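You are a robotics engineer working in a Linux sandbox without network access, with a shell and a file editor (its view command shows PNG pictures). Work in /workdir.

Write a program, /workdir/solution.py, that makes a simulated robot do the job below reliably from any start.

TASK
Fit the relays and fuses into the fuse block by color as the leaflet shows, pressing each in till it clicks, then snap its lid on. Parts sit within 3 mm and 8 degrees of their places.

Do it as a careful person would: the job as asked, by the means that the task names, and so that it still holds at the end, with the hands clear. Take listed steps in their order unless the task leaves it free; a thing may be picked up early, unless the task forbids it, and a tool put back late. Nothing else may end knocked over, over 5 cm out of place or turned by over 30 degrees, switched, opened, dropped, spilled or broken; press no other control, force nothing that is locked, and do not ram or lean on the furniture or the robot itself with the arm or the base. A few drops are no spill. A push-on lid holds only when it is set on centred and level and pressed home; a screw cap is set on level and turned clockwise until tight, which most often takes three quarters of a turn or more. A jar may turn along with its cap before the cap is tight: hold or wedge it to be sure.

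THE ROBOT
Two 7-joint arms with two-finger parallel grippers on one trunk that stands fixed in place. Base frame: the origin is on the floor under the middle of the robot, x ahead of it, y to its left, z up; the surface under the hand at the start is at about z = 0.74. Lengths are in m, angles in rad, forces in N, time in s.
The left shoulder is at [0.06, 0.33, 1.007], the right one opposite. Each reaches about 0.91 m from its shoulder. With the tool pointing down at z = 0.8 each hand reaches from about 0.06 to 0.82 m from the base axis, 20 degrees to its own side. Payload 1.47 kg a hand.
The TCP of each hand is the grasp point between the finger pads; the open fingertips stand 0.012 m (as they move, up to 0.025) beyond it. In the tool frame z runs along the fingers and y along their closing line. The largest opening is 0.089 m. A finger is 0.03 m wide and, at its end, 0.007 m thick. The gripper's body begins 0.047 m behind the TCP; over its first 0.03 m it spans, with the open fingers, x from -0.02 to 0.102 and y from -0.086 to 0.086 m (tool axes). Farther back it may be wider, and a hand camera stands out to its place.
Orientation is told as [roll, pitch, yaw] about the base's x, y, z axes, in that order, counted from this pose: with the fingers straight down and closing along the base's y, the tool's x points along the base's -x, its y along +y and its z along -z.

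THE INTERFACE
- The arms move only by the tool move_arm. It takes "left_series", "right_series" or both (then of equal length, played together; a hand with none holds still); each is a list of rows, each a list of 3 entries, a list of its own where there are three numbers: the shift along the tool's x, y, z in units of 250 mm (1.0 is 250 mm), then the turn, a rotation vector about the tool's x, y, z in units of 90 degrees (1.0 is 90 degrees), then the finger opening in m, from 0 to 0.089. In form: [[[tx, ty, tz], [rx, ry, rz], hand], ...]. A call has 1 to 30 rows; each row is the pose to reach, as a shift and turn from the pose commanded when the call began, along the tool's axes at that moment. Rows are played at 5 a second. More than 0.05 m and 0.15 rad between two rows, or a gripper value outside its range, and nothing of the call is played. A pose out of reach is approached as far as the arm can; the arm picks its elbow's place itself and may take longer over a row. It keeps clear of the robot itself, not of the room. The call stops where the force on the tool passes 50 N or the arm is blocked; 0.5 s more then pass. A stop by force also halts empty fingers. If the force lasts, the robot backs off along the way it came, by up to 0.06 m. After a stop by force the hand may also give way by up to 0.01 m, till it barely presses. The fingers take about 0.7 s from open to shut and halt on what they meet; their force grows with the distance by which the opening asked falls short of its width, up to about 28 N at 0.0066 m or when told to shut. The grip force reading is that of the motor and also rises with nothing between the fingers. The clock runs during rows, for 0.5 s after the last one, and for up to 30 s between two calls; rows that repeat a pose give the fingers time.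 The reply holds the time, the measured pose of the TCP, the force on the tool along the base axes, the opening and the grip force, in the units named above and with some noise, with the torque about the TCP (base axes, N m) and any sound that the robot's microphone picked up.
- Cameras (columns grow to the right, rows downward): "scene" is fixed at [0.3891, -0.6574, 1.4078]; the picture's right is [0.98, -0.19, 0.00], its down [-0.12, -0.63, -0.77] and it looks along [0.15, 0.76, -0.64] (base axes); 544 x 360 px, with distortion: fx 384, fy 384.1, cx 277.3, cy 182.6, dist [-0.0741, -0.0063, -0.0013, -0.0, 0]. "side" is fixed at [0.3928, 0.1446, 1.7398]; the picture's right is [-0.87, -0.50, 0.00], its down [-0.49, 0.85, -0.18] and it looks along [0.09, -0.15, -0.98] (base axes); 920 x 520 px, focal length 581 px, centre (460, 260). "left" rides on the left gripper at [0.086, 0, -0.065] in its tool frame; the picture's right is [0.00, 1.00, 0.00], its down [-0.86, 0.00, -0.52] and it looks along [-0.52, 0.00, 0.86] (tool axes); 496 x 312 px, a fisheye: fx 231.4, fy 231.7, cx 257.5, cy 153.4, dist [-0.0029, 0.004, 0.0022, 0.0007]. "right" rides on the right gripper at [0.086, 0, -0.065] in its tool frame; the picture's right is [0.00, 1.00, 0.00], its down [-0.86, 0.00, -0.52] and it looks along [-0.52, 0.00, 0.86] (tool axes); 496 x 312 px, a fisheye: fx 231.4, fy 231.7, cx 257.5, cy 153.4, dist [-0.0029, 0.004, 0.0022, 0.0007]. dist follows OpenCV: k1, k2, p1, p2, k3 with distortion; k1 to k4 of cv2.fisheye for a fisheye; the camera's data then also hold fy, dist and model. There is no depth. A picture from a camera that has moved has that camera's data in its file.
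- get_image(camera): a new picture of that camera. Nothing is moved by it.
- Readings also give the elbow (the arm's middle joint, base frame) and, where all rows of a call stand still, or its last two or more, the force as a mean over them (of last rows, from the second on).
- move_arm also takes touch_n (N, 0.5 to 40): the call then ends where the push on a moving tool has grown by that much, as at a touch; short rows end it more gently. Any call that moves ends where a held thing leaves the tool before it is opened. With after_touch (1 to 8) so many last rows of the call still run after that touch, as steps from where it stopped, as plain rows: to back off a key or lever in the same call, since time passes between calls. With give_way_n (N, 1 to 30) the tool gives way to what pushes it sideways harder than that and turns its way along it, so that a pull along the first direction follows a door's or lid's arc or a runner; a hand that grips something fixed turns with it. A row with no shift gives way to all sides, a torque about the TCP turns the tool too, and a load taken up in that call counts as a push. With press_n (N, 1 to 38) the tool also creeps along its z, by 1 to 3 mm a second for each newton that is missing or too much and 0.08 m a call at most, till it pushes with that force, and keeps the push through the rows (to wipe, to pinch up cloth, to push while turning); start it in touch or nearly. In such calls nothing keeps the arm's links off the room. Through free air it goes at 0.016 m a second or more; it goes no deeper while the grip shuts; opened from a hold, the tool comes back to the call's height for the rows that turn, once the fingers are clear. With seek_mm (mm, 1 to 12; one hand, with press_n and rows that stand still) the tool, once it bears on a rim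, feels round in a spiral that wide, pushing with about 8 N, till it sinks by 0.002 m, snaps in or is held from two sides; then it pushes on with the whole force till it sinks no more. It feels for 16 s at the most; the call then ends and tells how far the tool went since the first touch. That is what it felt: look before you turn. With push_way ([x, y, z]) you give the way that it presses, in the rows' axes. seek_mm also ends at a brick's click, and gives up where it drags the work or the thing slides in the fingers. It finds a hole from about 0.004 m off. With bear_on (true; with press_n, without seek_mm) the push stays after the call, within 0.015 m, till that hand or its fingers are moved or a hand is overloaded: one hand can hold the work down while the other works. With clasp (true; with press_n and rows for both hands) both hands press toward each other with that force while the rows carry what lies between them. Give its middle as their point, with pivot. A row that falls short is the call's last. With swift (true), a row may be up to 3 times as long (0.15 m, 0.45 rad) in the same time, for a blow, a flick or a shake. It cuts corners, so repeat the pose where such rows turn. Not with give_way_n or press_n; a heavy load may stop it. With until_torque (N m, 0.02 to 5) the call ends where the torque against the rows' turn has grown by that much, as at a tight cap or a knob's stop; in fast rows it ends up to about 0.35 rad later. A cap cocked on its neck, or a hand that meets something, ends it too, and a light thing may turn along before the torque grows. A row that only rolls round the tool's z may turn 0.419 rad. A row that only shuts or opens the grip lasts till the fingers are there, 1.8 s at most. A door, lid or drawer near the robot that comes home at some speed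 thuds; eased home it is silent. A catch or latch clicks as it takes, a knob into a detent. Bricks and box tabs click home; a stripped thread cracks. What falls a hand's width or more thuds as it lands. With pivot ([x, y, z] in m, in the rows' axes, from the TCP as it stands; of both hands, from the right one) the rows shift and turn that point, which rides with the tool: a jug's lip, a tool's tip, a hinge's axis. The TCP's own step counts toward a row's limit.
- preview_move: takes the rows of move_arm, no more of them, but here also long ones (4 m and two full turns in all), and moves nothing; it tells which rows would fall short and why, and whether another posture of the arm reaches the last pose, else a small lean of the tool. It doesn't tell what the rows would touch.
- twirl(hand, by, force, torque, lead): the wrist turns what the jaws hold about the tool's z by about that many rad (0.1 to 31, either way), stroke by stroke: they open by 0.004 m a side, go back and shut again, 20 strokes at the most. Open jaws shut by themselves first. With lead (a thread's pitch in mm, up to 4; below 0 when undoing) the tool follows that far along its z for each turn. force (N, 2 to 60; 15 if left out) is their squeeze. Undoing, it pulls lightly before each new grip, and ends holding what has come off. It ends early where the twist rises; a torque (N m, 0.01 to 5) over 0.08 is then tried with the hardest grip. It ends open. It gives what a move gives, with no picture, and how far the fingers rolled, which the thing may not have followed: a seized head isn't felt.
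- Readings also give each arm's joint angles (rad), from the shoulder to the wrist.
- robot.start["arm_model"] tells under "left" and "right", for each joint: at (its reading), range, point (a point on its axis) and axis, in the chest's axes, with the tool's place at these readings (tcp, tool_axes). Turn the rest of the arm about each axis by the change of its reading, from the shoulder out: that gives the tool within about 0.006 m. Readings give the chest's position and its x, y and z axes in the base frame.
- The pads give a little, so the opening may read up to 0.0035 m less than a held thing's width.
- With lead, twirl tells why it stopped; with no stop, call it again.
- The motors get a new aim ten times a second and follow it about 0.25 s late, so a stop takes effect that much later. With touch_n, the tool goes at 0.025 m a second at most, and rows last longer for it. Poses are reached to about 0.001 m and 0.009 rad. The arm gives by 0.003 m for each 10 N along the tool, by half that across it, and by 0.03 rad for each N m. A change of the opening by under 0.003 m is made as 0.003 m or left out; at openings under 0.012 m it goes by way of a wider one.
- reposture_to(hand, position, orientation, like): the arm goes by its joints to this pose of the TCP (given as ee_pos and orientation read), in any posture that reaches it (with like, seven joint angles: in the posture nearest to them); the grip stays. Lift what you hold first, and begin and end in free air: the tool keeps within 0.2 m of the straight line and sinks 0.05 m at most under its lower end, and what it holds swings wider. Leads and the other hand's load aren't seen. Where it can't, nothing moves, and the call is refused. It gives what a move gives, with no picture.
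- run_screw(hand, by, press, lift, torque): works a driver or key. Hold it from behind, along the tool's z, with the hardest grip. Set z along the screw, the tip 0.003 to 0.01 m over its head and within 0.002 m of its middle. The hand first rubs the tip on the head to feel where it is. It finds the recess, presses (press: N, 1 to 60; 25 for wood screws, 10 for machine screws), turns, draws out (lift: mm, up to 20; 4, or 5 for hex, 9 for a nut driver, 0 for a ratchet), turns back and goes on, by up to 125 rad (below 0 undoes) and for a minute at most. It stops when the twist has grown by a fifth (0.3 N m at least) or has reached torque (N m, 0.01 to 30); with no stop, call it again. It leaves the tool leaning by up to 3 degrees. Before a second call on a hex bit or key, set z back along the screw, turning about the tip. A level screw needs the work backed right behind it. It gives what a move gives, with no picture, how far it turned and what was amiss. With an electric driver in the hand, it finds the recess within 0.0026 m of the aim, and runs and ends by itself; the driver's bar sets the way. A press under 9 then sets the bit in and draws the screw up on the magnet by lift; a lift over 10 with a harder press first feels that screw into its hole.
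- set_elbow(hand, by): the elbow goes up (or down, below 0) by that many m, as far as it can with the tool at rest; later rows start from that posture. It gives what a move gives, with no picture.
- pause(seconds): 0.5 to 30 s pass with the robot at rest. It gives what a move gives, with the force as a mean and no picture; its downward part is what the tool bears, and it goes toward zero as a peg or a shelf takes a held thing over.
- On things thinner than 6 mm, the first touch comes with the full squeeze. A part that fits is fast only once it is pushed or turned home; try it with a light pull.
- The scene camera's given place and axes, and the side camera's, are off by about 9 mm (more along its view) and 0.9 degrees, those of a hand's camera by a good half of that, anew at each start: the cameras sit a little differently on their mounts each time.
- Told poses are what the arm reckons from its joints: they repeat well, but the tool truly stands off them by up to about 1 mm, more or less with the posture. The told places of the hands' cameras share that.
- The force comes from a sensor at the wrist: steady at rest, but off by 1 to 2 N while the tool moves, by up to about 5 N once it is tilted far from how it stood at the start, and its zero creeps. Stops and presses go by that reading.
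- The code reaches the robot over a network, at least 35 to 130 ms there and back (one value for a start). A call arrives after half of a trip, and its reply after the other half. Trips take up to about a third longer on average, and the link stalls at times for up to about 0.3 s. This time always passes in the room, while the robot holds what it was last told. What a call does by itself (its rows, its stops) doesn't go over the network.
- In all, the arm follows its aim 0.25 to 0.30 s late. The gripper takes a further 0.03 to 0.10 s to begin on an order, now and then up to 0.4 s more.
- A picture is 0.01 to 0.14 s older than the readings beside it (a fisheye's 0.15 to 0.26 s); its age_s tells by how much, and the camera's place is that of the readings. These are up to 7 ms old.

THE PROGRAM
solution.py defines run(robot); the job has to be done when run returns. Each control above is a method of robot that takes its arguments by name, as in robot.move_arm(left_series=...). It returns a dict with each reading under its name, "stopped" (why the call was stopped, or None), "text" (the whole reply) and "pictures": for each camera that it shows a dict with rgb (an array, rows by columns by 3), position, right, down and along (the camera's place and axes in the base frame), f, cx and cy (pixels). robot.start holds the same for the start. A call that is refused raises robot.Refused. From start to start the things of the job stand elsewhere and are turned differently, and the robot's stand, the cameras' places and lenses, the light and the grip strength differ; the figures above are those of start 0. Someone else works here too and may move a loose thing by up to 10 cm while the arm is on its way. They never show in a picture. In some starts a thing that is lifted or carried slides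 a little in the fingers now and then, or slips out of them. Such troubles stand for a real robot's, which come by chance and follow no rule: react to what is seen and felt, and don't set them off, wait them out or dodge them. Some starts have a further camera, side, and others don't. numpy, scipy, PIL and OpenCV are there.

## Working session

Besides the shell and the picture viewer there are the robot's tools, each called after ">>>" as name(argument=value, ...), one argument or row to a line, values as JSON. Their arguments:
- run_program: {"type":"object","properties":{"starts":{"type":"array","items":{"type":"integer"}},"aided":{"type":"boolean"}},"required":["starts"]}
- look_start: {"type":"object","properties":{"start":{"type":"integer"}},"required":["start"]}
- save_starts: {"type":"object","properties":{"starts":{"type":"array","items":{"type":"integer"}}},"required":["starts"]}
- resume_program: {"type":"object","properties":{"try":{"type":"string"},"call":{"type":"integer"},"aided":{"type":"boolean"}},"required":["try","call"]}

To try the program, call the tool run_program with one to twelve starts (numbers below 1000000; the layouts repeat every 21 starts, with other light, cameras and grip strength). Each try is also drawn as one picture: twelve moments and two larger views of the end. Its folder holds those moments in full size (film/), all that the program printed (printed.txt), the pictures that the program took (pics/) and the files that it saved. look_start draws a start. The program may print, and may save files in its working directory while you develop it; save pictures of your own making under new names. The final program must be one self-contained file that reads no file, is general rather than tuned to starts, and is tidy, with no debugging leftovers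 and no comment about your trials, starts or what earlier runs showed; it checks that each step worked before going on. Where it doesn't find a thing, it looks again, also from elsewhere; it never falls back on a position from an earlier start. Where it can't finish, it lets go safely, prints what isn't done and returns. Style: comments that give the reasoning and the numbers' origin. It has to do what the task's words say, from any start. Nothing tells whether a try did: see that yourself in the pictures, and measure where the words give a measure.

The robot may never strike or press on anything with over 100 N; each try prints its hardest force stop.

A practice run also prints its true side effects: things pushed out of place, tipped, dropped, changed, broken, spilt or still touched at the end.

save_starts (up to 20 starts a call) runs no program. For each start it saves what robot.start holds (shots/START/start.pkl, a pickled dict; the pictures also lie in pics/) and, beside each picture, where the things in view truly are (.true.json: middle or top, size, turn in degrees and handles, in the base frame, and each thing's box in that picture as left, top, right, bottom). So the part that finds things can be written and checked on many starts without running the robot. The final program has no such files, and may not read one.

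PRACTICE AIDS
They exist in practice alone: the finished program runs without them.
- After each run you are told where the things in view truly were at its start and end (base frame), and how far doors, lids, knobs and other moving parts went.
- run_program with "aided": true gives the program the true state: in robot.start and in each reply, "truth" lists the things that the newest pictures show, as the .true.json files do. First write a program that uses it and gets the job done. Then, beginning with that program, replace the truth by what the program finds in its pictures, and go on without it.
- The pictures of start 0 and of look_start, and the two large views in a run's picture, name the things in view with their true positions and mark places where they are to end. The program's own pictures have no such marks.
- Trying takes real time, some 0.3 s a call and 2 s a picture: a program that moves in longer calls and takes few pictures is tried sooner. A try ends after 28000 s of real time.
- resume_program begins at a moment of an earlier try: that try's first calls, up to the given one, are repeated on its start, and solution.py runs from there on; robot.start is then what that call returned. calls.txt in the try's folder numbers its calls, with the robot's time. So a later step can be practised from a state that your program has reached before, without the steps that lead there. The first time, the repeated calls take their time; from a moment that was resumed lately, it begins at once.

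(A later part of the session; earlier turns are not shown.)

View /tmp/m.png

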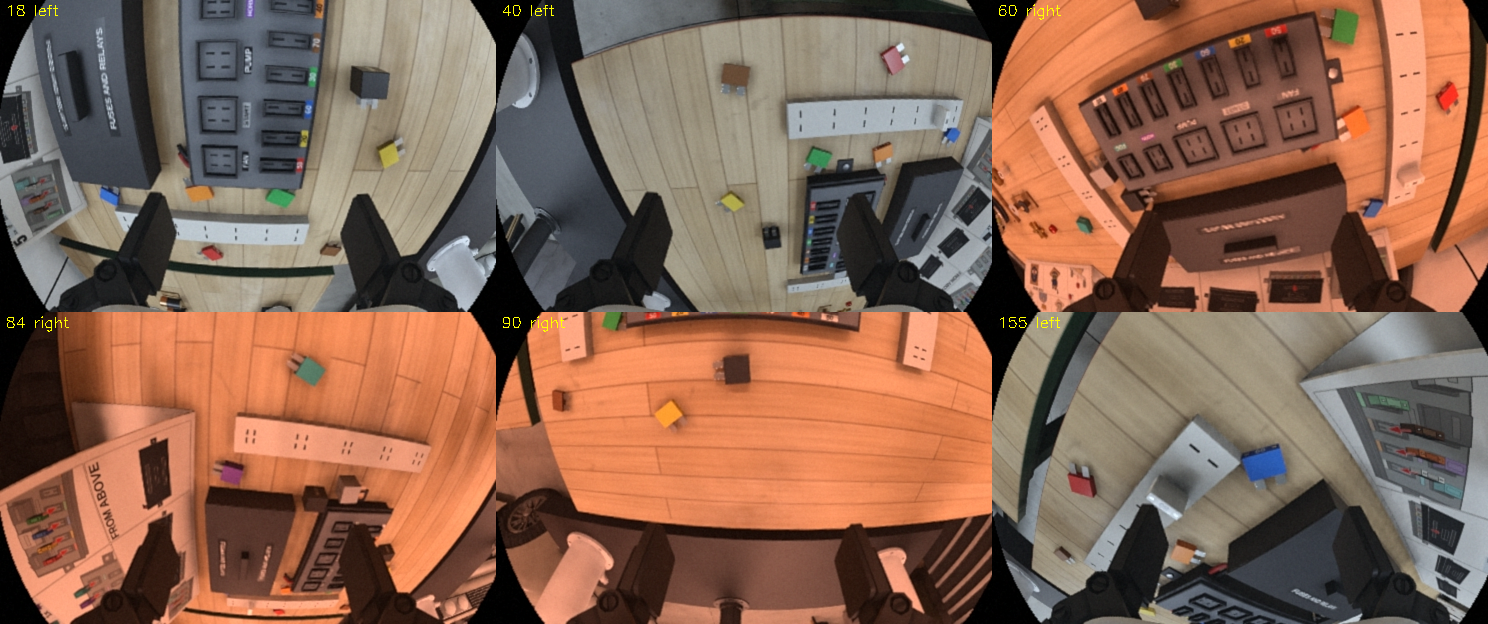

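```bash
cd /workdir; wc -l src/*.py; cat src/a_geometry.py src/b_things.py src/c_arms.py
```

```text
   131 src/a_geometry.py
    83 src/b_things.py
   220 src/c_arms.py
    84 src/d_cameras.py
   135 src/e_block.py
   198 src/f_fitting.py
   403 src/g_search.py
   180 src/h_scene.py
   182 src/i_grasps.py
   328 src/j_handling.py
   253 src/k_job.py
  2197 total
import contextlib
import functools
import itertools
import re

import cv2
import numpy as np
from scipy.ndimage import gaussian_filter
from scipy.optimize import least_squares
from scipy.spatial.transform import Rotation

MM = 1e-3
HANDS = ("left", "right")
SIDE = {"left": 1.0, "right": -1.0}
OTHER = {"left": "right", "right": "left"}
EX, EY, EZ = np.eye(3)


# ---------------------------------------------------------------- geometry
# A pose is a 4 x 4 matrix; most helpers also take stacks of them.

def pose(p=(0, 0, 0), R=None):
    p = np.asarray(p, float)
    R = np.eye(3) if R is None else np.asarray(R, float)
    T = np.zeros(np.broadcast_shapes(p.shape[:-1], R.shape[:-2]) + (4, 4))
    T[..., :3, :3], T[..., :3, 3], T[..., 3, 3] = R, p, 1
    return T


def turn(vector):
    return Rotation.from_rotvec(vector).as_matrix()


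def yawed(angle):
    return turn(np.multiply.outer(angle, EZ))


def unit(v):
    return v / np.maximum(np.linalg.norm(v, axis=-1, keepdims=True), 1e-12)


def inv(T):
    return np.linalg.inv(T)


def apply(T, points):
    return points @ np.swapaxes(T[..., :3, :3], -1, -2) + T[..., None, :3, 3]


def moved(T, shift):
    """T shifted along the base's axes."""
    return pose(shift) @ T


def stepped(T, step):
    """T shifted and turned along its own axes by six numbers."""
    step = np.asarray(step, float)
    return T @ pose(step[..., :3], turn(step[..., 3:]))


def apart(A, B):
    """Distance and angle between two poses."""
    return (np.linalg.norm(A[:3, 3] - B[:3, 3]),
            Rotation.from_matrix(A[:3, :3].T @ B[:3, :3]).magnitude())


def heading(v):
    return np.arctan2(v[1], v[0])


def wrapped(angle):
    return (angle + np.pi) % (2 * np.pi) - np.pi


def box(x, y, z):
    """A box (pose, half sizes) from its ranges in mm."""
    span = np.sort(np.array([x, y, z], float), 1) * MM
    return pose(span.mean(1)), (span[:, 1] - span[:, 0]) / 2


def placed(T, boxes):
    return [(T @ B, half) for B, half in boxes]


def grown(boxes, by):
    return [(B, half + by) for B, half in boxes]


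CORNERS = np.array(list(itertools.product((-1, 1), repeat=3)), float)


def corners(b):
    return apply(b[0], CORNERS * b[1])


def gaps(A, B):
    """Clearance between each box of A and each of B (below 0: they overlap).

    It is the widest gap along the 15 separating axes, which never overstates the distance.
    The poses of A may be stacks.
    """
    Ta, Tb = np.stack([T for T, _ in A], -3)[..., :, None, :, :], np.stack([T for T, _ in B])
    ha, hb = np.stack([h for _, h in A])[:, None], np.stack([h for _, h in B])
    back = np.swapaxes(Ta[..., :3, :3], -1, -2)
    R = back @ Tb[:, :3, :3]
    t = (back @ (Tb[:, :3, 3] - Ta[..., :3, 3])[..., None])[..., 0]
    S = np.abs(R)
    best = np.maximum((np.abs(t) - ha - (S * hb[:, None]).sum(-1)).max(-1),
                      (np.abs((t[..., None] * R).sum(-2)) - hb - (S * ha[..., None]).sum(-2)).max(-1))
    for i, j in itertools.product(range(3), repeat=2):
        k, l, m, n = (i + 1) % 3, (i + 2) % 3, (j + 1) % 3, (j + 2) % 3
        gap = (np.abs(t[..., l] * R[..., k, j] - t[..., k] * R[..., l, j])
               - ha[..., k] * S[..., l, j] - ha[..., l] * S[..., k, j]
               - hb[..., m] * S[..., i, n] - hb[..., n] * S[..., i, m])
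        length = np.sqrt(np.maximum(1 - R[..., i, j] ** 2, 0))
        best = np.maximum(best, np.where(length > 0.01, gap / np.maximum(length, 0.01), -1))
    return best


def first_hit(origin, rays, boxes):
    """For each ray: how many of its lengths away it first meets a box, and which (-1: none)."""
    reach, which = np.full(rays.shape[:-1], np.inf), np.full(rays.shape[:-1], -1)
    for k, (T, half) in enumerate(boxes):
        o, d = (origin - T[:3, 3]) @ T[:3, :3], rays @ T[:3, :3]
        d = np.where(np.abs(d) < 1e-9, 1e-9, d)
        mid, span = -o / d, half / np.abs(d)
        near, far = (mid - span).max(-1), (mid + span).min(-1)
        hit = (near < far) & (near > 0) & (near < reach)
        reach, which = np.where(hit, near, reach), np.where(hit, k, which)
    return reach, which



# ---------------------------------------------------------------- the things
# Sizes are in mm and were measured on the kit. Where things stand is always looked up.

class Shape:
    """A fuse or relay. Its frame: x across the width, y through the thickness, z from the
    blades to the head, with the origin where the blades leave the body."""

    def __init__(self, width, thickness, length, blade_x, blade_y, blade_width):
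        self.size = np.array([width, thickness, length]) * MM
        self.body = box((-width / 2, width / 2), (-thickness / 2, thickness / 2), (0, length))
        self.blades = [box((x - blade_width / 2, x + blade_width / 2), (y - 0.5, y + 0.5), (-12, 0))
                       for x in (-blade_x, blade_x) for y in sorted({-blade_y, blade_y})]
        self.boxes = [self.body] + self.blades
        self.hull = box((-width / 2, width / 2), (-thickness / 2, thickness / 2), (-12, length))


BLADE = 12 * MM
FUSE = Shape(29, 9, 22, 8.3, 0, 8)
BIG_RELAY = Shape(28, 28, 25, 6.2, 5.6, 6.3)
SMALL_RELAY = Shape(23, 16, 25, 5, 4, 4.8)

# Each part's shape, and its red, green and blue under a light in which the table's wood reads WOOD.
WOOD = np.array([170.0, 152.0, 125.0])
KINDS = {
    "black": (BIG_RELAY, (36, 36, 38)), "grey": (BIG_RELAY, (146, 148, 151)),
    "teal": (SMALL_RELAY, (60, 148, 155)), "purple": (SMALL_RELAY, (116, 80, 160)),
    "red": (FUSE, (178, 56, 52)), "yellow": (FUSE, (195, 176, 70)), "blue": (FUSE, (56, 108, 186)),
    "green": (FUSE, (62, 148, 82)), "brown": (FUSE, (118, 82, 54)), "orange": (FUSE, (205, 130, 60)),
    "white": (FUSE, (211, 212, 213)),
}

# The leaflet's steps 2 to 5: colour and socket (x, y) in the block's frame. That frame lies in
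# the middle of the top face, with x from the fuse row to the relay row.
STEPS = (
    (("grey", 25, 36), ("black", 25, 82), ("black", 25, -10)),
    (("teal", 25, -88), ("purple", 25, -52)),
    (("green", -29, 0), ("blue", -29, 28), ("yellow", -29, 56), ("red", -29, 84)),
    (("white", -29, -84), ("orange", -29, -56), ("brown", -29, -28)),
)
SOCKETS = [socket for step in STEPS for socket in step]

BLOCK_HEIGHT = 30 * MM
COLLAR_HEIGHT, COLLAR_PLAY, COLLAR_WALL = 5.0, 0.5, 2.0
BLOCK_BODY = box((-55, 55), (-115, 115), (-30, 0))
BLOCK_BOXES = [BLOCK_BODY,
               box((-59, 59), (-119, 119), (-9, -6)),         # the ledge that takes the lid
               box((-11, 11), (-137, 137), (-30, -24)),       # bolted tabs
               box((-47, 42), (-99, 99), (0, COLLAR_HEIGHT))]  # all collars
STRIP_BOX = box((-135, 135), (-20, 20), (0, 17))
# The leaflet's frame lies in its face, at the middle of its foot; it leans back by 28 degrees.
LEAFLET_LEAN, LEAFLET_FACE = turn(0.49 * EY), box((0, 1), (-210, 210), (0, 300))
LEAFLET_STAND = box((0, 175), (-210, 210), (0, 300))
LID_BODY, LID_HANDLE = box((-58, 58), (-118, 118), (0, 37)), box((-6, 6), (-32.5, 32.5), (37, 55))
LID_BOXES = [LID_BODY, LID_HANDLE]
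LID_OVERLAP = 6 * MM    # its rim comes down over the block as far as the ledge


class LID:
    """As a thing to be held, the lid is its handle."""
    body, hull, boxes = LID_HANDLE, LID_HANDLE, LID_BOXES


def fingertip(gap):
    """How far the tips stand beyond the TCP: they swing on links as the jaws close."""
    return np.interp(gap / MM, (0, 15, 29, 45, 60, 89), (25, 25.5, 25, 23.7, 21.2, 12.3)) * MM


def finger_boxes(gap):
    g, t = gap / MM / 2, fingertip(gap) / MM
    return [box((-x, x), (s * g, s * (g + y)), (t - back, t - front))
            for s in (-1, 1)
            for x, y, front, back in ((15, 6.5, 0, 40), (11, 13.5, 10, 45), (18, 18, 40, 55))]


def hand_boxes(gap):
    """The gripper in its tool frame: fingers, links, body, wrist, side box and camera."""
    links = np.interp(gap / MM, (0, 40, 89), (55, 74, 88))
    return finger_boxes(gap) + [
        box((-12, 12), (-links, links), (-90, fingertip(gap) / MM - 54)),
        box((-38, 38), (-56, 56), (-130, -47)), box((-50, 50), (-50, 50), (-290, -130)),
        box((-58, -30), (-20, 20), (-123, -83)), box((30, 115), (-16, 16), (-125, -62))]


# ---------------------------------------------------------------- the arms

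class Trouble(Exception):
    """A step did not work out; whoever called it looks again and tries anew."""


DOWN = np.diag([-1.0, 1.0, -1.0])       # the tool's axes at orientation 0
SHOULDER = {hand: np.array([0.06, 0.33 * SIDE[hand], 1.007]) for hand in HANDS}
OPEN = 0.089


def pointing(yaw, lean=(0, 0, 0)):
    """Tool axes: fingers down, turned by yaw, then leant by a rotation vector."""
    return turn(lean) @ yawed(yaw) @ DOWN


def stretch(hand, T):
    """Distance from shoulder to wrist. By the arm model the wrist lies 0.247 m behind the TCP
    and 0.076 m off the tool's axis, and the stretched arm spans 0.649 m."""
    axis = T[..., :3, 2]
    to_shoulder = SHOULDER[hand] - (T[..., :3, 3] - 0.247 * axis)
    along = (to_shoulder * axis).sum(-1)
    across = np.linalg.norm(to_shoulder - along[..., None] * axis, axis=-1)
    return np.hypot(along, across - 0.076)


def in_reach(hand, T, margin=0.012):
    """Neither stretched out nor folded against the trunk."""
    span = stretch(hand, T)
    return (span < 0.649 - margin) & (span > 0.125) & (T[..., 0, 3] > 0.2)


def posture(hand, T, near=np.radians(165)):
    """A pose as seven numbers: place, lean, and roll counted from 'camera towards the shoulder'.

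    The last joint reads about 170 degrees less than this roll, so that rolls from -15 to 345
    degrees can be had; going from one to another within them never meets the joint's stop.
    """
    axis = np.cross(-EZ, T[..., :3, 2])
    lean = unit(axis) * np.arccos(np.clip(-T[..., 2, 2], -1, 1))[..., None]
    upright = turn(-lean) @ T[..., :3, :3] @ DOWN
    out = T[..., :3, 3] - 0.247 * T[..., :3, 2] - SHOULDER[hand]
    roll = SIDE[hand] * (np.arctan2(upright[..., 1, 0], upright[..., 0, 0])
                         - np.arctan2(out[..., 1], out[..., 0]))
    return np.concatenate([T[..., :3, 3], lean, (near + wrapped(roll - near))[..., None]], -1)


def from_posture(hand, q):
    out = q[..., :3] + 0.247 * turn(q[..., 3:6])[..., 2] - SHOULDER[hand]
    return pose(q[..., :3], pointing(SIDE[hand] * q[..., 6] + np.arctan2(out[..., 1], out[..., 0]),
                                     q[..., 3:6]))


def eased(hand, postures, step, angle):
    """Poses along a line of postures, at most step and angle apart, starting and ending gently."""
    dense = np.vstack([np.linspace(a, b, 20) for a, b in zip(postures, postures[1:])])
    T = from_posture(hand, dense)
    between = inv(T[:-1]) @ T[1:]
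    marks = np.r_[0, np.cumsum(1e-9 + np.maximum(np.linalg.norm(between[:, :3, 3], axis=1) / step,
                                                 Rotation.from_matrix(between[:, :3, :3]).magnitude() / angle))]
    n = int(np.ceil(marks[-1])) + 2
    pace = np.cumsum(np.minimum(np.minimum(np.arange(1, n + 1), np.arange(n, 0, -1)) / 3, 1))
    return from_posture(hand, np.stack([np.interp(pace / pace[-1] * marks[-1], marks, q) for q in dense.T], -1))


class Arms:
    """Moves the hands by poses in the base frame and keeps the newest readings."""

    def __init__(self, robot):
        self.robot, self.reading = robot, robot.start
        self.opening = {hand: min(OPEN, robot.start[hand + "_finger_gap"]) for hand in HANDS}
        self.load = {hand: [] for hand in HANDS}    # boxes of what a hand holds, in its frame
        self.sounds = []

    def call(self, control, **arguments):
        try:
            self.reading = getattr(self.robot, control)(**arguments)
        except self.robot.Refused as refusal:
            raise Trouble(f"{control} was refused: {refusal}") from refusal
        for line in self.reading["text"].splitlines():
            if line.startswith("heard"):
                self.sounds += re.findall(r"snap|click|pop", line)
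                debug("   " + line)

    def clicked(self):
        """Whether a catch has taken since the sounds were cleared, and has not popped open again."""
        return self.sounds[-1:] in (["snap"], ["click"])

    def tool(self, hand):
        R = Rotation.from_euler("xyz", self.reading[hand + "_orientation"]).as_matrix()
        return pose(self.reading[hand + "_ee_pos"], R @ DOWN)

    def gap(self, hand):
        return max(0.0, self.reading[hand + "_finger_gap"])

    def force(self, hand):
        return np.array(self.reading[hand + "_wrist_force"])

    def posture(self, hand):
        return posture(hand, self.tool(hand), self.reading[hand + "_joint angles"][6] + np.radians(170))

    def boxes(self, hand):
        return hand_boxes(self.gap(hand)) + self.load[hand]

    def rows(self, hand, poses):
        """Rows for move_arm; the rotation vectors run on past half a turn without a jump."""
        rows, before = [], np.zeros(3)
        for T in inv(self.tool(hand)) @ np.array(poses):
            w = Rotation.from_matrix(T[:3, :3]).as_rotvec()
            before = min((w, w - 2 * np.pi * unit(w)), key=lambda v: np.linalg.norm(v - before))
            rows.append([(T[:3, 3] / 0.25).tolist(), (before / (np.pi / 2)).tolist(),
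                         float(self.opening[hand])])
        return rows

    def play(self, hand, poses, **options):
        """Goes through the poses, a row each. Returns why it was stopped, or None."""
        for first in range(0, len(poses), 20):
            rows = self.rows(hand, poses[first:first + 20])
            self.call("move_arm", **{hand + "_series": rows}, **options)
            if self.reading["stopped"]:
                return self.reading["stopped"]
        return None

    def rest(self, hand, rows=2):
        """Stands still; the force is then read as a mean."""
        self.play(hand, [self.tool(hand)] * rows)

    def jaws(self, hand, opening):
        self.opening[hand] = float(np.clip(opening, 0, OPEN))
        self.rest(hand)

    def straight(self, hand, T, step=0.012, **options):
        start = self.posture(hand)
        return self.play(hand, eased(hand, [start, posture(hand, T, start[6])], step, 0.08), **options)

    def settle(self, hand, T):
        """Takes up what is left after a move: the arm stops up to a millimetre off."""
        for _ in range(3):
            off, twist = apart(self.tool(hand), T)
            if off < 0.4 * MM and twist < 0.005:
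                return
            if off > 0.015 or twist > 0.1:
                raise Trouble(f"the {hand} hand fell short")
            self.play(hand, [T, T])

    def nudge(self, hand, shift, **options):
        """A shift of the pose that is commanded; under load the hand itself follows only in part."""
        return self.play(hand, [moved(self.tool(hand), shift)] * 3, **options)

    def press(self, hand, force, poses, **options):
        """Goes through the poses while pushing straight down, however the tool leans."""
        return self.play(hand, poses, press_n=force, push_way=(-self.tool(hand)[2, :3]).tolist(), **options)

    def relax(self, hand, zero):
        """Backs off till the hand bears next to nothing, lest it spring forward on letting go.
        The arm gives 0.3 mm per newton along the tool and half that across it."""
        for _ in range(6):
            R, push = self.tool(hand)[:3, :3], self.force(hand) - zero
            if np.linalg.norm(push) < 2.5:
                return
            self.nudge(hand, R @ (np.array([0.15, 0.15, 0.3]) * MM * (push @ R)))

    def route(self, hand, T, obstacles):
        """Poses that lead to T clear of the obstacles and of the other hand, or None.

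        The straight way is tried first, then ever higher ones that draw in towards the shoulder or out.
        """
        obstacles = obstacles + placed(self.tool(OTHER[hand]), self.boxes(OTHER[hand]))
        start, end = self.posture(hand), posture(hand, T)
        for rise, draw in ((0, 0), (0.04, 0), (0.04, 0.05), (0.09, 0.05), (0.09, -0.08), (0.09, 0.12), (0.16, 0.2)):
            points = [start, start.copy(), end.copy(), end]
            for q in points[1:3] if rise else ():
                q[:2] += draw * unit(SHOULDER[hand][:2] - q[:2])
                q[2] = max(start[2], end[2]) + rise
            path = eased(hand, points, 0.04, 0.13)
            check = np.array([self.tool(hand), *eased(hand, points, 0.012, 0.08)])
            room = gaps(placed(check, self.boxes(hand)), obstacles).min(1)
            needed = np.minimum(0.015, np.minimum(room[0], room[-1]) - 1 * MM)
            if (room >= needed).all() and room[-1].min() > 0 and in_reach(hand, path, 0.002).all():
                return path
        return None

    def travel(self, hand, T, obstacles):
        path = self.route(hand, T, obstacles)
        if path is None:
            raise Trouble(f"no clear way for the {hand} hand")
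        stopped = self.play(hand, path)
        if stopped:
            raise Trouble(f"the {hand} hand was stopped on its way: {stopped}")
        if self.swivel(hand) > 0.45:
            self.call("set_elbow", hand=hand, by=0.1)

    def swivel(self, hand):
        """The third joint: 0 with the elbow up. Left to itself it drifts till a joint meets its stop."""
        return abs(self.reading[hand + "_joint angles"][2])

    def park(self, hand, obstacles):
        """High, and out at its own side, where the other arm never needs to be."""
        T = pose([0.38, 0.45 * SIDE[hand], 1.0], pointing(np.pi))
        if apart(self.tool(hand), T)[0] > 0.01:
            if self.route(hand, T, obstacles) is None:
                # Going by the joints, the tool may sink by 0.05 m, so it first gains more than that.
                self.straight(hand, moved(self.tool(hand), 0.09 * EZ), touch_n=8.0)
            else:
                self.travel(hand, T, obstacles)
        if self.swivel(hand) > 0.7 or apart(self.tool(hand), T)[0] > 0.01:
            debug("   reposture", hand, self.reading[hand + "_joint angles"])
            self.call("reposture_to", hand=hand, position=T[:3, 3].tolist(), orientation=[0, 0, np.pi],
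                      like=[-0.36, -0.5, 0, 2.4, 0, 1.2, 0])

    def go(self, hand, T, obstacles):
        self.travel(hand, T, obstacles)
        if self.swivel(hand) > 1.3 or apart(self.tool(hand), T)[0] > 0.01:
            self.park(hand, obstacles)
            self.travel(hand, T, obstacles)
        off, twist = apart(self.tool(hand), T)
        if off > 0.01 or twist > 0.08:
            raise Trouble(f"the {hand} hand fell short")
```

```bash
cd /workdir; cat src/d_cameras.py src/e_block.py
```

```text
# ---------------------------------------------------------------- the hand cameras

def told_pose(picture):
    return pose(picture["position"], np.stack([picture[k] for k in ("right", "down", "along")], 1))


def blurred(image, sigma):
    return cv2.GaussianBlur(image, (0, 0), sigma)


def lookup(image, pixels):
    """Interpolates an image at any array of pixel positions; outside it gives 0."""
    flat = pixels.reshape(-1, 2).astype(np.float32)
    n = len(flat)
    flat = np.vstack([flat, np.zeros((1024 - n % 1024, 2), np.float32)]).reshape(-1, 1024, 2)
    values = cv2.remap(image, flat, None, cv2.INTER_LINEAR)
    return values.reshape((-1,) + image.shape[2:])[:n].reshape(pixels.shape[:-1] + image.shape[2:])


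class Eye:
    """A hand's fisheye camera: its lens, its told mount and the error found in that mount."""

    def __init__(self, picture, tool):
        self.focal = np.array([picture["f"], picture["fy"]])
        self.centre = np.array([picture["cx"], picture["cy"]])
        self.dist = np.r_[picture["dist"][::-1], 1]
        self.told_mount = inv(tool) @ told_pose(picture)
        self.error, self.wood = np.zeros(6), WOOD
        rows, columns = picture["rgb"].shape[:2]
        offset = np.stack(np.meshgrid(np.arange(columns), np.arange(rows)), -1) - self.centre
        angles = np.linspace(0, 1.5, 300)
        angle = np.interp(np.linalg.norm(offset / self.focal, axis=-1), angles * self.bent(angles), angles)
        self.rays = np.dstack([unit(offset / self.focal) * np.sin(angle)[..., None], np.cos(angle)])
        # The lens lights a circle about as wide as the picture.
        self.lit = np.linalg.norm(offset, axis=-1) < 0.485 * columns

    @property
    def mount(self):
        return stepped(self.told_mount, self.error)

    def bent(self, angle):
        return np.polyval(self.dist, angle * angle)

    def project(self, points):
        off_axis = np.hypot(points[..., 0], points[..., 1]) + 1e-9
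        angle = np.arctan2(off_axis, points[..., 2])
        return points[..., :2] * (angle * self.bent(angle) / off_axis)[..., None] * self.focal + self.centre


class View:
    """A picture, with where it was taken from."""

    def __init__(self, eye, picture, gap):
        self.eye, self.gap, self.told = eye, gap, told_pose(picture)
        self.rgb = picture["rgb"].astype(np.float32)

    @property
    def pose(self):
        return stepped(self.told, self.eye.error)

    @property
    def tool(self):
        return self.told @ inv(self.eye.told_mount)

    def free(self):
        """The pixels that the lens lights and the fingers don't hide."""
        mount = self.eye.mount
        fingers = first_hit(mount[:3, 3], self.eye.rays[::2, ::2] @ mount[:3, :3].T,
                            grown(hand_boxes(self.gap)[:7], 2 * MM))[1] >= 0
        return self.eye.lit & ~self.full_size(fingers)

    def full_size(self, half):
        return half.repeat(2, 0).repeat(2, 1)[:self.rgb.shape[0], :self.rgb.shape[1]]

    def project(self, points):
        T = self.pose
        return self.eye.project((points - T[:3, 3]) @ T[:3, :3])

    def rectified(self, image, T, xs, ys):
        """The image laid on the plane z = 0 of T, with rows along xs and columns along ys."""
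        grid = np.stack(np.meshgrid(xs, ys, 0.0, indexing="ij"), -1)[:, :, 0]
        return lookup(image.astype(np.float32), self.project(apply(T, grid)))


# ---------------------------------------------------------------- finding the block
# The block's top is compared with a drawing of it. Its sockets also serve to calibrate the cameras.

FACES = ((0, 1, 3, 2), (4, 5, 7, 6), (0, 1, 5, 4), (2, 3, 7, 6), (0, 2, 6, 4), (1, 3, 7, 5))
NORMALS = np.array([-EX, EX, -EY, EY, -EZ, EZ])


def seat(socket):
    """A seated part's pose in the block's frame."""
    return pose([socket[1] * MM, socket[2] * MM, 0])


def draw_block(eye, xs, ys):
    """The block as it appears on the plane of its top from the point eye (block frame)."""
    fine = 3
    canvas = np.full((len(xs) * fine, len(ys) * fine, 3), (190, 160, 120), np.uint8)
    flat = [(box((-59, 59), (-119, 119), (-9, -6)), (45, 45, 47)), (BLOCK_BODY, (50, 50, 52)),
            (box((-53.5, 53.5), (-113.5, 113.5), (0, 0)), (80, 80, 84))]
    raised = []
    for socket in SOCKETS:
        shape, colour = KINDS[socket[0]]
        S, (a, b, _) = seat(socket), shape.size / MM / 2 + COLLAR_PLAY
        label = {FUSE: ((-25, -18), (-8.2, 8.2)), BIG_RELAY: ((-27, -21), (-10.7, 10.7)),
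                 SMALL_RELAY: ((-27, -21), (-7.8, 7.8))}[shape]
        flat.append((placed(S, [box(*label, (0, 0))])[0], colour))
        flat += [((S @ pose(B[:3, 3] * (1, 1, 0)), (half + 0.4 * MM) * (1, 1, 0)), (28, 28, 28))
                 for B, half in shape.blades]
        A, B, height = a + COLLAR_WALL, b + COLLAR_WALL, (0, COLLAR_HEIGHT)
        for s in (-1, 1):
            raised += [(wall, (58, 58, 60)) for wall in placed(S, [
                box((s * a, s * A), (-B, B), height), box((-a, a), (s * b, s * B), height)])]
    raised.sort(key=lambda item: -np.linalg.norm(item[0][0][:3, 3] - eye))
    for b, colour in flat + raised:
        points = corners(b)
        on_plane = (eye + (points - eye) * eye[2] / (eye[2] - points[:, 2:]))[:, :2]
        pixels = ((on_plane - (xs[0], ys[0])) / (xs[1] - xs[0]) + 0.5) * fine - 0.5
        for face, normal in zip(FACES, NORMALS):
            if normal @ (eye - points[face[0]]) > 0 and (normal[2] or b[1][2]):
                shade = 1.0 if normal[2] else 0.45      # the light comes from above
                cv2.fillConvexPoly(canvas, np.round(pixels[list(face), ::-1] * 16).astype(np.int32),
                                   [c * shade for c in colour], shift=4)
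    return cv2.resize(canvas, (len(ys), len(xs)), interpolation=cv2.INTER_AREA).astype(np.float32)


def pattern(rgb, fine, coarse):
    """Local contrast in brightness and two colour differences, whatever the light."""
    r, g, b = np.moveaxis(np.log(blurred(rgb, fine) + 8), -1, 0)
    channels = np.dstack([(r + g + b) / 3, r - g, b - (r + g) / 2])
    return np.tanh((channels - blurred(channels, coarse)) / 0.4)


def search_block(view, height):
    """Tries every place and turn of the block in one view. Returns (likeness, pose)."""
    step = 2 * MM
    xs, ys = np.arange(-27, 28) * step, np.arange(-56, 57) * step
    template = pattern(draw_block(10 * EZ, xs, ys), 0.8, 3)
    T = view.pose
    centre = T[:3, 3] + T[:3, 2] * (height - T[2, 3]) / min(T[2, 2], -0.5)
    centre[2] = height
    wide = np.arange(-200, 201) * step
    seen = pattern(view.rectified(view.rgb, pose(centre), wide, wide), 0.5, 3)
    seen *= (view.rectified(view.free(), pose(centre), wide, wide) > 0.5)[..., None]
    seen += np.random.default_rng(0).normal(0, 0.02, seen.shape).astype(np.float32)
    best = (-1.0, None)
    for angle in np.arange(0, 360, 3):
        turned = cv2.warpAffine(seen, cv2.getRotationMatrix2D((200, 200), -float(angle), 1), (401, 401),
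                                borderMode=cv2.BORDER_REFLECT)
        _, likeness, _, (j, i) = cv2.minMaxLoc(cv2.matchTemplate(turned, template, cv2.TM_CCOEFF_NORMED))
        if likeness > best[0]:
            best = (likeness, pose(centre, yawed(np.radians(angle))) @ pose([wide[i + 27], wide[j + 56], 0]))
    return best


def peak(scores):
    """The highest score and its offset from the middle, refined by parabolas; None at the rim."""
    i, j = np.unravel_index(scores.argmax(), scores.shape)
    if min(i, j) == 0 or i == scores.shape[0] - 1 or j == scores.shape[1] - 1:
        return None
    fine = [(a - c) / (2 * (a - 2 * b + c) - 1e-9) for a, b, c in (scores[i - 1:i + 2, j], scores[i, j - 1:j + 2])]
    return scores[i, j], np.array([i, j]) + fine - (np.array(scores.shape) - 1) / 2


def socket_marks(view, block, reach):
    """Where the sockets show in a view: their points in the block's frame, and pixels."""
    step = 0.5 * MM
    xs, ys = np.arange(-150, 151) * step, np.arange(-260, 261) * step
    eye = apply(inv(block), view.pose[None, :3, 3])[0]
    blur = np.linalg.norm(eye) / view.eye.focal[0] / step       # a pixel's size on the block
    seen = pattern(view.rectified(view.rgb, block, xs, ys), 0.7, 8)
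    drawn = pattern(draw_block(eye, xs, ys), blur, 8)
    free = view.rectified(view.free(), block, xs, ys) > 0.5
    points, found, m = [], [], int(reach / step)
    for socket in SOCKETS:
        point, half = seat(socket)[:3, 3], KINDS[socket[0]][0].size / 2
        i0, i1 = np.searchsorted(xs, (point[0] - 25 * MM, point[0] + half[0] + 5 * MM))
        j0, j1 = np.searchsorted(ys, (point[1] - half[1] - 7 * MM, point[1] + half[1] + 7 * MM))
        steep = unit(eye - point)[2] > 0.6
        if steep and free[i0:i1, j0:j1].all():
            match = peak(cv2.matchTemplate(seen[i0 - m:i1 + m, j0 - m:j1 + m], drawn[i0:i1, j0:j1],
                                           cv2.TM_CCOEFF_NORMED))
            if match and match[0] > 0.4:
                points.append(point)
                found.append(point + np.r_[match[1] * step, 0])
    return np.reshape(points, (-1, 3)), view.project(apply(block, np.reshape(found, (-1, 3))))


def fit_block(views, block, reaches, calibrate=False):
    """Refines the block's place, and with calibrate also the camera's mount, from its sockets.

    Each round looks for them within the next of the reaches, in mm.
    Returns the pose, the number of sockets seen and their median misfit in pixels.
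    """
    eye = views[0].eye
    # Spreads to expect: a loose tie for the block, the task's figures for the mount.
    spread = np.r_[0.02, 0.02, 0.01 if calibrate else 0.001, 0.1, [0.006] * 3, [0.01] * 3][:10 if calibrate else 4]
    for reach in reaches:
        marks = [socket_marks(view, block, reach * MM) for view in views]
        count = sum(len(points) for points, _ in marks)
        if count < 3:
            return block, count, np.inf

        def misfit(x):
            if calibrate:
                eye.error = x[4:].copy()
            T = stepped(block, [*x[:3], 0, 0, x[3]])
            return np.concatenate([(view.project(apply(T, points)) - pixels).ravel()
                                   for view, (points, pixels) in zip(views, marks)] + [0.3 * x / spread])

        start = np.r_[0, 0, 0, 0, eye.error][:len(spread)]
        x = least_squares(misfit, start, x_scale=spread, loss="soft_l1", f_scale=0.5).x
        residual = misfit(x)[:2 * count].reshape(-1, 2)
        block = stepped(block, [*x[:3], 0, 0, x[3]])
    return block, count, np.median(np.linalg.norm(residual, axis=1))
```

```bash
cd /workdir; cat src/f_fitting.py
```

```text
# ---------------------------------------------------------------- telling things by colour and outline

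STUFFS = {"wood": WOOD, "paper": (186, 186, 185), "dark": (40, 40, 43), "metal": (150, 150, 147),
          **{kind: colour for kind, (_, colour) in KINDS.items()}}
# Colour space: log brightness, red against green and yellow against blue, all relative to the wood.
CELL_LOW, CELL_SIZE, CELLS = np.array([-2.2, -1.3, -1.4]), np.array([0.08, 0.03, 0.04]), (39, 87, 63)


def colour_cell(rgb, wood):
    r, g, b = np.moveaxis(np.log((rgb + 8) / (wood + 8)), -1, 0)
    index = (np.stack([(r + g + b) / 3, r - g, (r + g) / 2 - b], -1) - CELL_LOW) / CELL_SIZE
    return np.ravel_multi_index(tuple(np.moveaxis(index.astype(int), -1, 0)), CELLS, mode="clip")


@functools.lru_cache(None)
def colour_density(stuff, shade=0.3):
    """How often a stuff shows each colour, from a simple model of the light.

    A face is either lit from above, with some glare off the lamps, or shaded and tinted by the wood.
    """
    if stuff == "room":     # beyond the table any dull colour may show
        return sum(colour_density(name) for name in ("wood", "paper", "dark", "metal", "brown", "white"))
    if stuff == "print":
        return sum(colour_density(name) for name in STUFFS)
    rng, n = np.random.default_rng(0), 60000

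    def scatter(median, spread):
        return median * np.exp(rng.normal(0, spread, (n, 1)))

    shaded = rng.random((n, 1)) < (0.12 if stuff == "wood" else shade)
    tint = (WOOD / WOOD.mean()) ** (2.2 * rng.random((n, 1)) * (0.3 if stuff == "wood" else 1))
    light = np.where(shaded, scatter(0.35, 0.7) * tint, scatter(0.95, 0.8 if stuff == "metal" else 0.3))
    glare = np.where(shaded, scatter(0.002, 1.0), scatter(0.012, 1.0 if stuff == "wood" else 1.7))
    rgb = 255 * np.minimum((np.array(STUFFS[stuff]) / 255) ** 2.2 * light + glare, 1.3) ** (1 / 2.2)
    if stuff != "wood":     # cameras differ in saturation, which also shifts the wood that all is measured by
        grey = rgb.mean(1, keepdims=True)
        rgb = grey * (rgb / grey) ** scatter(1, 0.12) * (WOOD / WOOD.mean()) ** rng.normal(0, 0.15, (n, 1))
    counts = np.bincount(colour_cell(rgb, WOOD), minlength=np.prod(CELLS)).reshape(CELLS) / n
    return (0.95 * gaussian_filter(counts, 0.7) + 0.05 * gaussian_filter(counts, 2.5)).ravel().astype(np.float32)


class Sight:
    """A view read against the things known to stand in it: pairs of box and stuff."""

    def __init__(self, view, known):
        self.view, self.known, self.pose, self.maps = view, known, view.pose, {}
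        known = known + [(b, "dark") for b in placed(view.tool, hand_boxes(view.gap)[:7])]
        depth, which = first_hit(self.pose[:3, 3], view.eye.rays[::2, ::2] @ self.pose[:3, :3].T,
                                 [b for b, _ in known])
        stuff = np.array([name for _, name in known] + ["room"])[which]
        self.depth = (view.full_size(np.minimum(depth, 9)) * view.eye.lit).astype(np.float32)
        smooth = blurred(view.rgb, 0.7)
        # The wood's colour, warm but not strongly so, is the measure of this picture's light.
        table = smooth[::2, ::2][(stuff == "wood") & (depth < 0.6)]
        warmth = np.log((table[:, 0] + 1) / (table[:, 2] + 1))
        table = table[(warmth > 0.13) & (warmth < 0.55) & (table[:, 1] > 70)]
        if len(table) > 1000:
            view.eye.wood = np.median(table, 0)
        self.wood = view.eye.wood
        self.cell = colour_cell(smooth, self.wood)
        self.any = self.density("print")
        self.expected = sum(view.full_size(blurred((stuff == name).astype(np.float32), 1.0)) * self.density(name)
                            for name in set(stuff.ravel()))

    def locate(self, points):
        """The pixels of points, and what the view of each is worth: most if near and steep, 0 if hidden."""
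        at, rays = self.view.project(points), self.pose[:3, 3] - points
        distance = np.linalg.norm(rays, axis=-1)
        clear = lookup(self.depth, at) > distance - 4 * MM
        return at, clear * np.maximum(rays[..., 2], 0) / distance * (0.25 / np.maximum(distance, 0.1)) ** 2

    def density(self, stuff):
        return colour_density(stuff)[self.cell] + 2e-7

    def likeness(self, stuff):
        """From 1 where a pixel can only be this stuff to -1 where it can't be; 0 if it may be either."""
        own = self.density(stuff)
        ratio = own / (self.expected + 0.02 * np.maximum(self.any - own, 0) + 2e-6)
        return np.tanh(np.log(ratio) / 2.5).astype(np.float32)

    def map(self, stuff, blur):
        if (stuff, blur) not in self.maps:
            self.maps[stuff, blur] = self.edges(blur) if stuff == "edges" else blurred(self.likeness(stuff), blur)
        return self.maps[stuff, blur]

    def forget(self, stuff):
        self.maps = {key: value for key, value in self.maps.items() if key[0] != stuff}

    def edges(self, blur):
        """The gradient's strength and way (as a doubled angle), over brightness and colour."""
        r, g, b = np.moveaxis(blurred(self.view.rgb, blur) * (WOOD / self.wood).astype(np.float32), -1, 0)
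        down, across = np.gradient(np.dstack([(r + g + b) / 3, 1.2 * (r - g), 1.2 * ((r + g) / 2 - b)]), axis=(0, 1))
        field = np.dstack([(across ** 2 - down ** 2).sum(-1), (2 * across * down).sum(-1)])
        return (field * blur / np.sqrt(np.linalg.norm(field, axis=-1, keepdims=True) * blur + 1e-6)).astype(np.float32)


class Outline:
    """Sample points on the faces and edges of a box, and of further boxes or thin plates on it."""

    def __init__(self, body, extras=(), extra_stuff=None, samples=4):
        self.body, self.extra_stuff = body, extra_stuff
        faces, edges = [], []
        for extra, (B, half) in [(False, body)] + [(True, b) for b in extras]:
            centre, n = B[:3, 3], 2 if extra else samples
            spots, axes = (2 * np.arange(n) + 1) / n - 1, np.diag(half)
            for k, (i, j) in enumerate(((1, 2), (0, 2), (0, 1))):
                if min(half[i], half[j]) > MM:
                    faces += [(centre + s * axes[k] + u * axes[i] + v * axes[j],
                               s * np.eye(3)[k] * 4 * half[i] * half[j] / n ** 2, extra)
                              for s in (-1, 1) for u in spots for v in spots]
                if half[k] > MM:
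                    edges += [(centre + u * axes[k] + s * axes[i] + t * axes[j], np.eye(3)[k] * 2 * half[k] / n,
                               s * np.eye(3)[i], t * np.eye(3)[j], extra)
                              for s in (-1, 1) for t in (-1, 1) for u in spots]
        self.points, self.areas, self.extra = [np.array(c, np.float32) for c in zip(*faces)]
        self.rims, self.lengths, self.side_a, self.side_b, self.extra_rim = [
            np.array(c, np.float32) for c in zip(*edges)]
        self.area = np.linalg.norm(self.areas[self.extra == 0], axis=1).sum() / 4    # mean silhouette
        self.length = 4 * np.sqrt(self.area)

    def evidence(self, sight, stuff, poses, blur):
        """For each pose: how well a thing of this stuff there explains the picture (about 1 if it is there).

        Faces count by their colour, edges by the gradient across them, and the silhouette also by
        the step in colour from inside to outside. What is hidden counts for nothing.
        """
        in_camera = (inv(sight.pose) @ poses).astype(np.float32)
        eye = inv(in_camera)[:, None, :3, 3]
        centre, half = self.body[0][:3, 3].astype(np.float32), self.body[1].astype(np.float32)

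        def pixels(points):
            return sight.view.eye.project(apply(in_camera, points)).astype(np.float32)

        def visible(points, at, extra):
            rays = eye - points
            clear = lookup(sight.depth, at) > np.linalg.norm(rays, axis=-1) - 2 * MM
            d = rays[:, extra > 0] + 1e-9
            mid, span = (centre - points[extra > 0]) / d, (half - 0.1 * MM) / np.abs(d)
            near, far = (mid - span).max(-1), (mid + span).min(-1)
            clear[:, extra > 0] &= (near > far) | (far < 0)
            return clear, unit(rays)

        def likeness(at, extra):
            value = lookup(sight.map(stuff, blur), at)
            value[:, extra > 0] = lookup(sight.map(self.extra_stuff or stuff, blur), at[:, extra > 0])
            return value

        at = pixels(self.points)
        clear, rays = visible(self.points, at, self.extra)
        region = (clear * np.maximum((rays * self.areas).sum(-1), 0) * likeness(at, self.extra)).sum(1)

        rays = unit(eye - self.rims)
        across = np.cross(self.lengths, rays)
        length = np.linalg.norm(across, axis=-1)
        step = 1.5 * blur * np.linalg.norm(eye, axis=-1) / sight.view.eye.focal[0]
        out = unit(across) * (np.sign((across * (self.side_a + self.side_b)).sum(-1)) * step)[..., None]
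        inner, outer = pixels(self.rims - out), pixels(self.rims + out)
        at, (u, v) = (inner + outer) / 2, np.moveaxis(unit(outer - inner), -1, 0)
        field = lookup(sight.map("edges", blur), at)
        sharp = np.log1p(np.maximum(field[..., 0] * (u * u - v * v) + field[..., 1] * 2 * u * v, 0) / 3) - 0.5
        a, b = (rays * self.side_a).sum(-1), (rays * self.side_b).sum(-1)
        silhouette, crease = a * b < 0, np.clip(np.minimum(a, b) / 0.25, 0, 1) * (self.extra_rim == 0)
        contrast = (likeness(inner, self.extra_rim) - likeness(outer, self.extra_rim)) / 2
        rim = (visible(self.rims, at, self.extra_rim)[0] * length
               * (silhouette * (0.7 * sharp + contrast) + 0.5 * crease * sharp)).sum(1)
        return 0.4 * region / self.area + 0.3 * rim / self.length

    def score(self, sights, stuff, poses, blur):
        return np.mean([self.evidence(sight, stuff, poses, blur) for sight in sights], 0)

    def refine(self, sights, stuff, T, axes, spread, blur, tie=0.0, rounds=8):
        """Climbs to the best pose near T by ever smaller random steps. Returns (score, pose).

        spread gives the size of the first steps along and about the given axes; 0 holds one fixed.
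        tie is what a step of that size costs; it keeps what the pictures don't show from drifting.
        """
        rng = np.random.default_rng(0)
        frame = pose(apply(T, self.body[0][None, :3, 3])[0], axes)
        mean, size = np.zeros(6), np.array(spread, float)

        def rate(steps):
            poses = stepped(frame, steps) @ inv(frame) @ T
            cost = tie * ((steps / np.maximum(spread, 1e-9)) ** 2).sum(1)
            return self.score(sights, stuff, poses, blur) - cost, poses

        for _ in range(rounds):
            steps = mean + size * np.vstack([np.zeros(6), rng.normal(size=(16 * np.count_nonzero(spread), 6))])
            best = steps[np.argsort(-rate(steps)[0])[:len(steps) // 7]]
            mean, size = best.mean(0), 0.35 * size + 0.6 * best.std(0) + 0.3 * np.abs(best.mean(0) - mean)
        score, poses = rate(mean[None])
        return score[0], poses[0]


OUTLINES = {shape: Outline(shape.body, shape.blades, "metal") for shape in (FUSE, BIG_RELAY, SMALL_RELAY)}
OUTLINES[LID] = Outline(LID_BODY, [LID_HANDLE], samples=10)
STRIP_OUTLINE, LEAFLET_OUTLINE = Outline(STRIP_BOX, samples=10), Outline(LEAFLET_FACE, samples=16)
```

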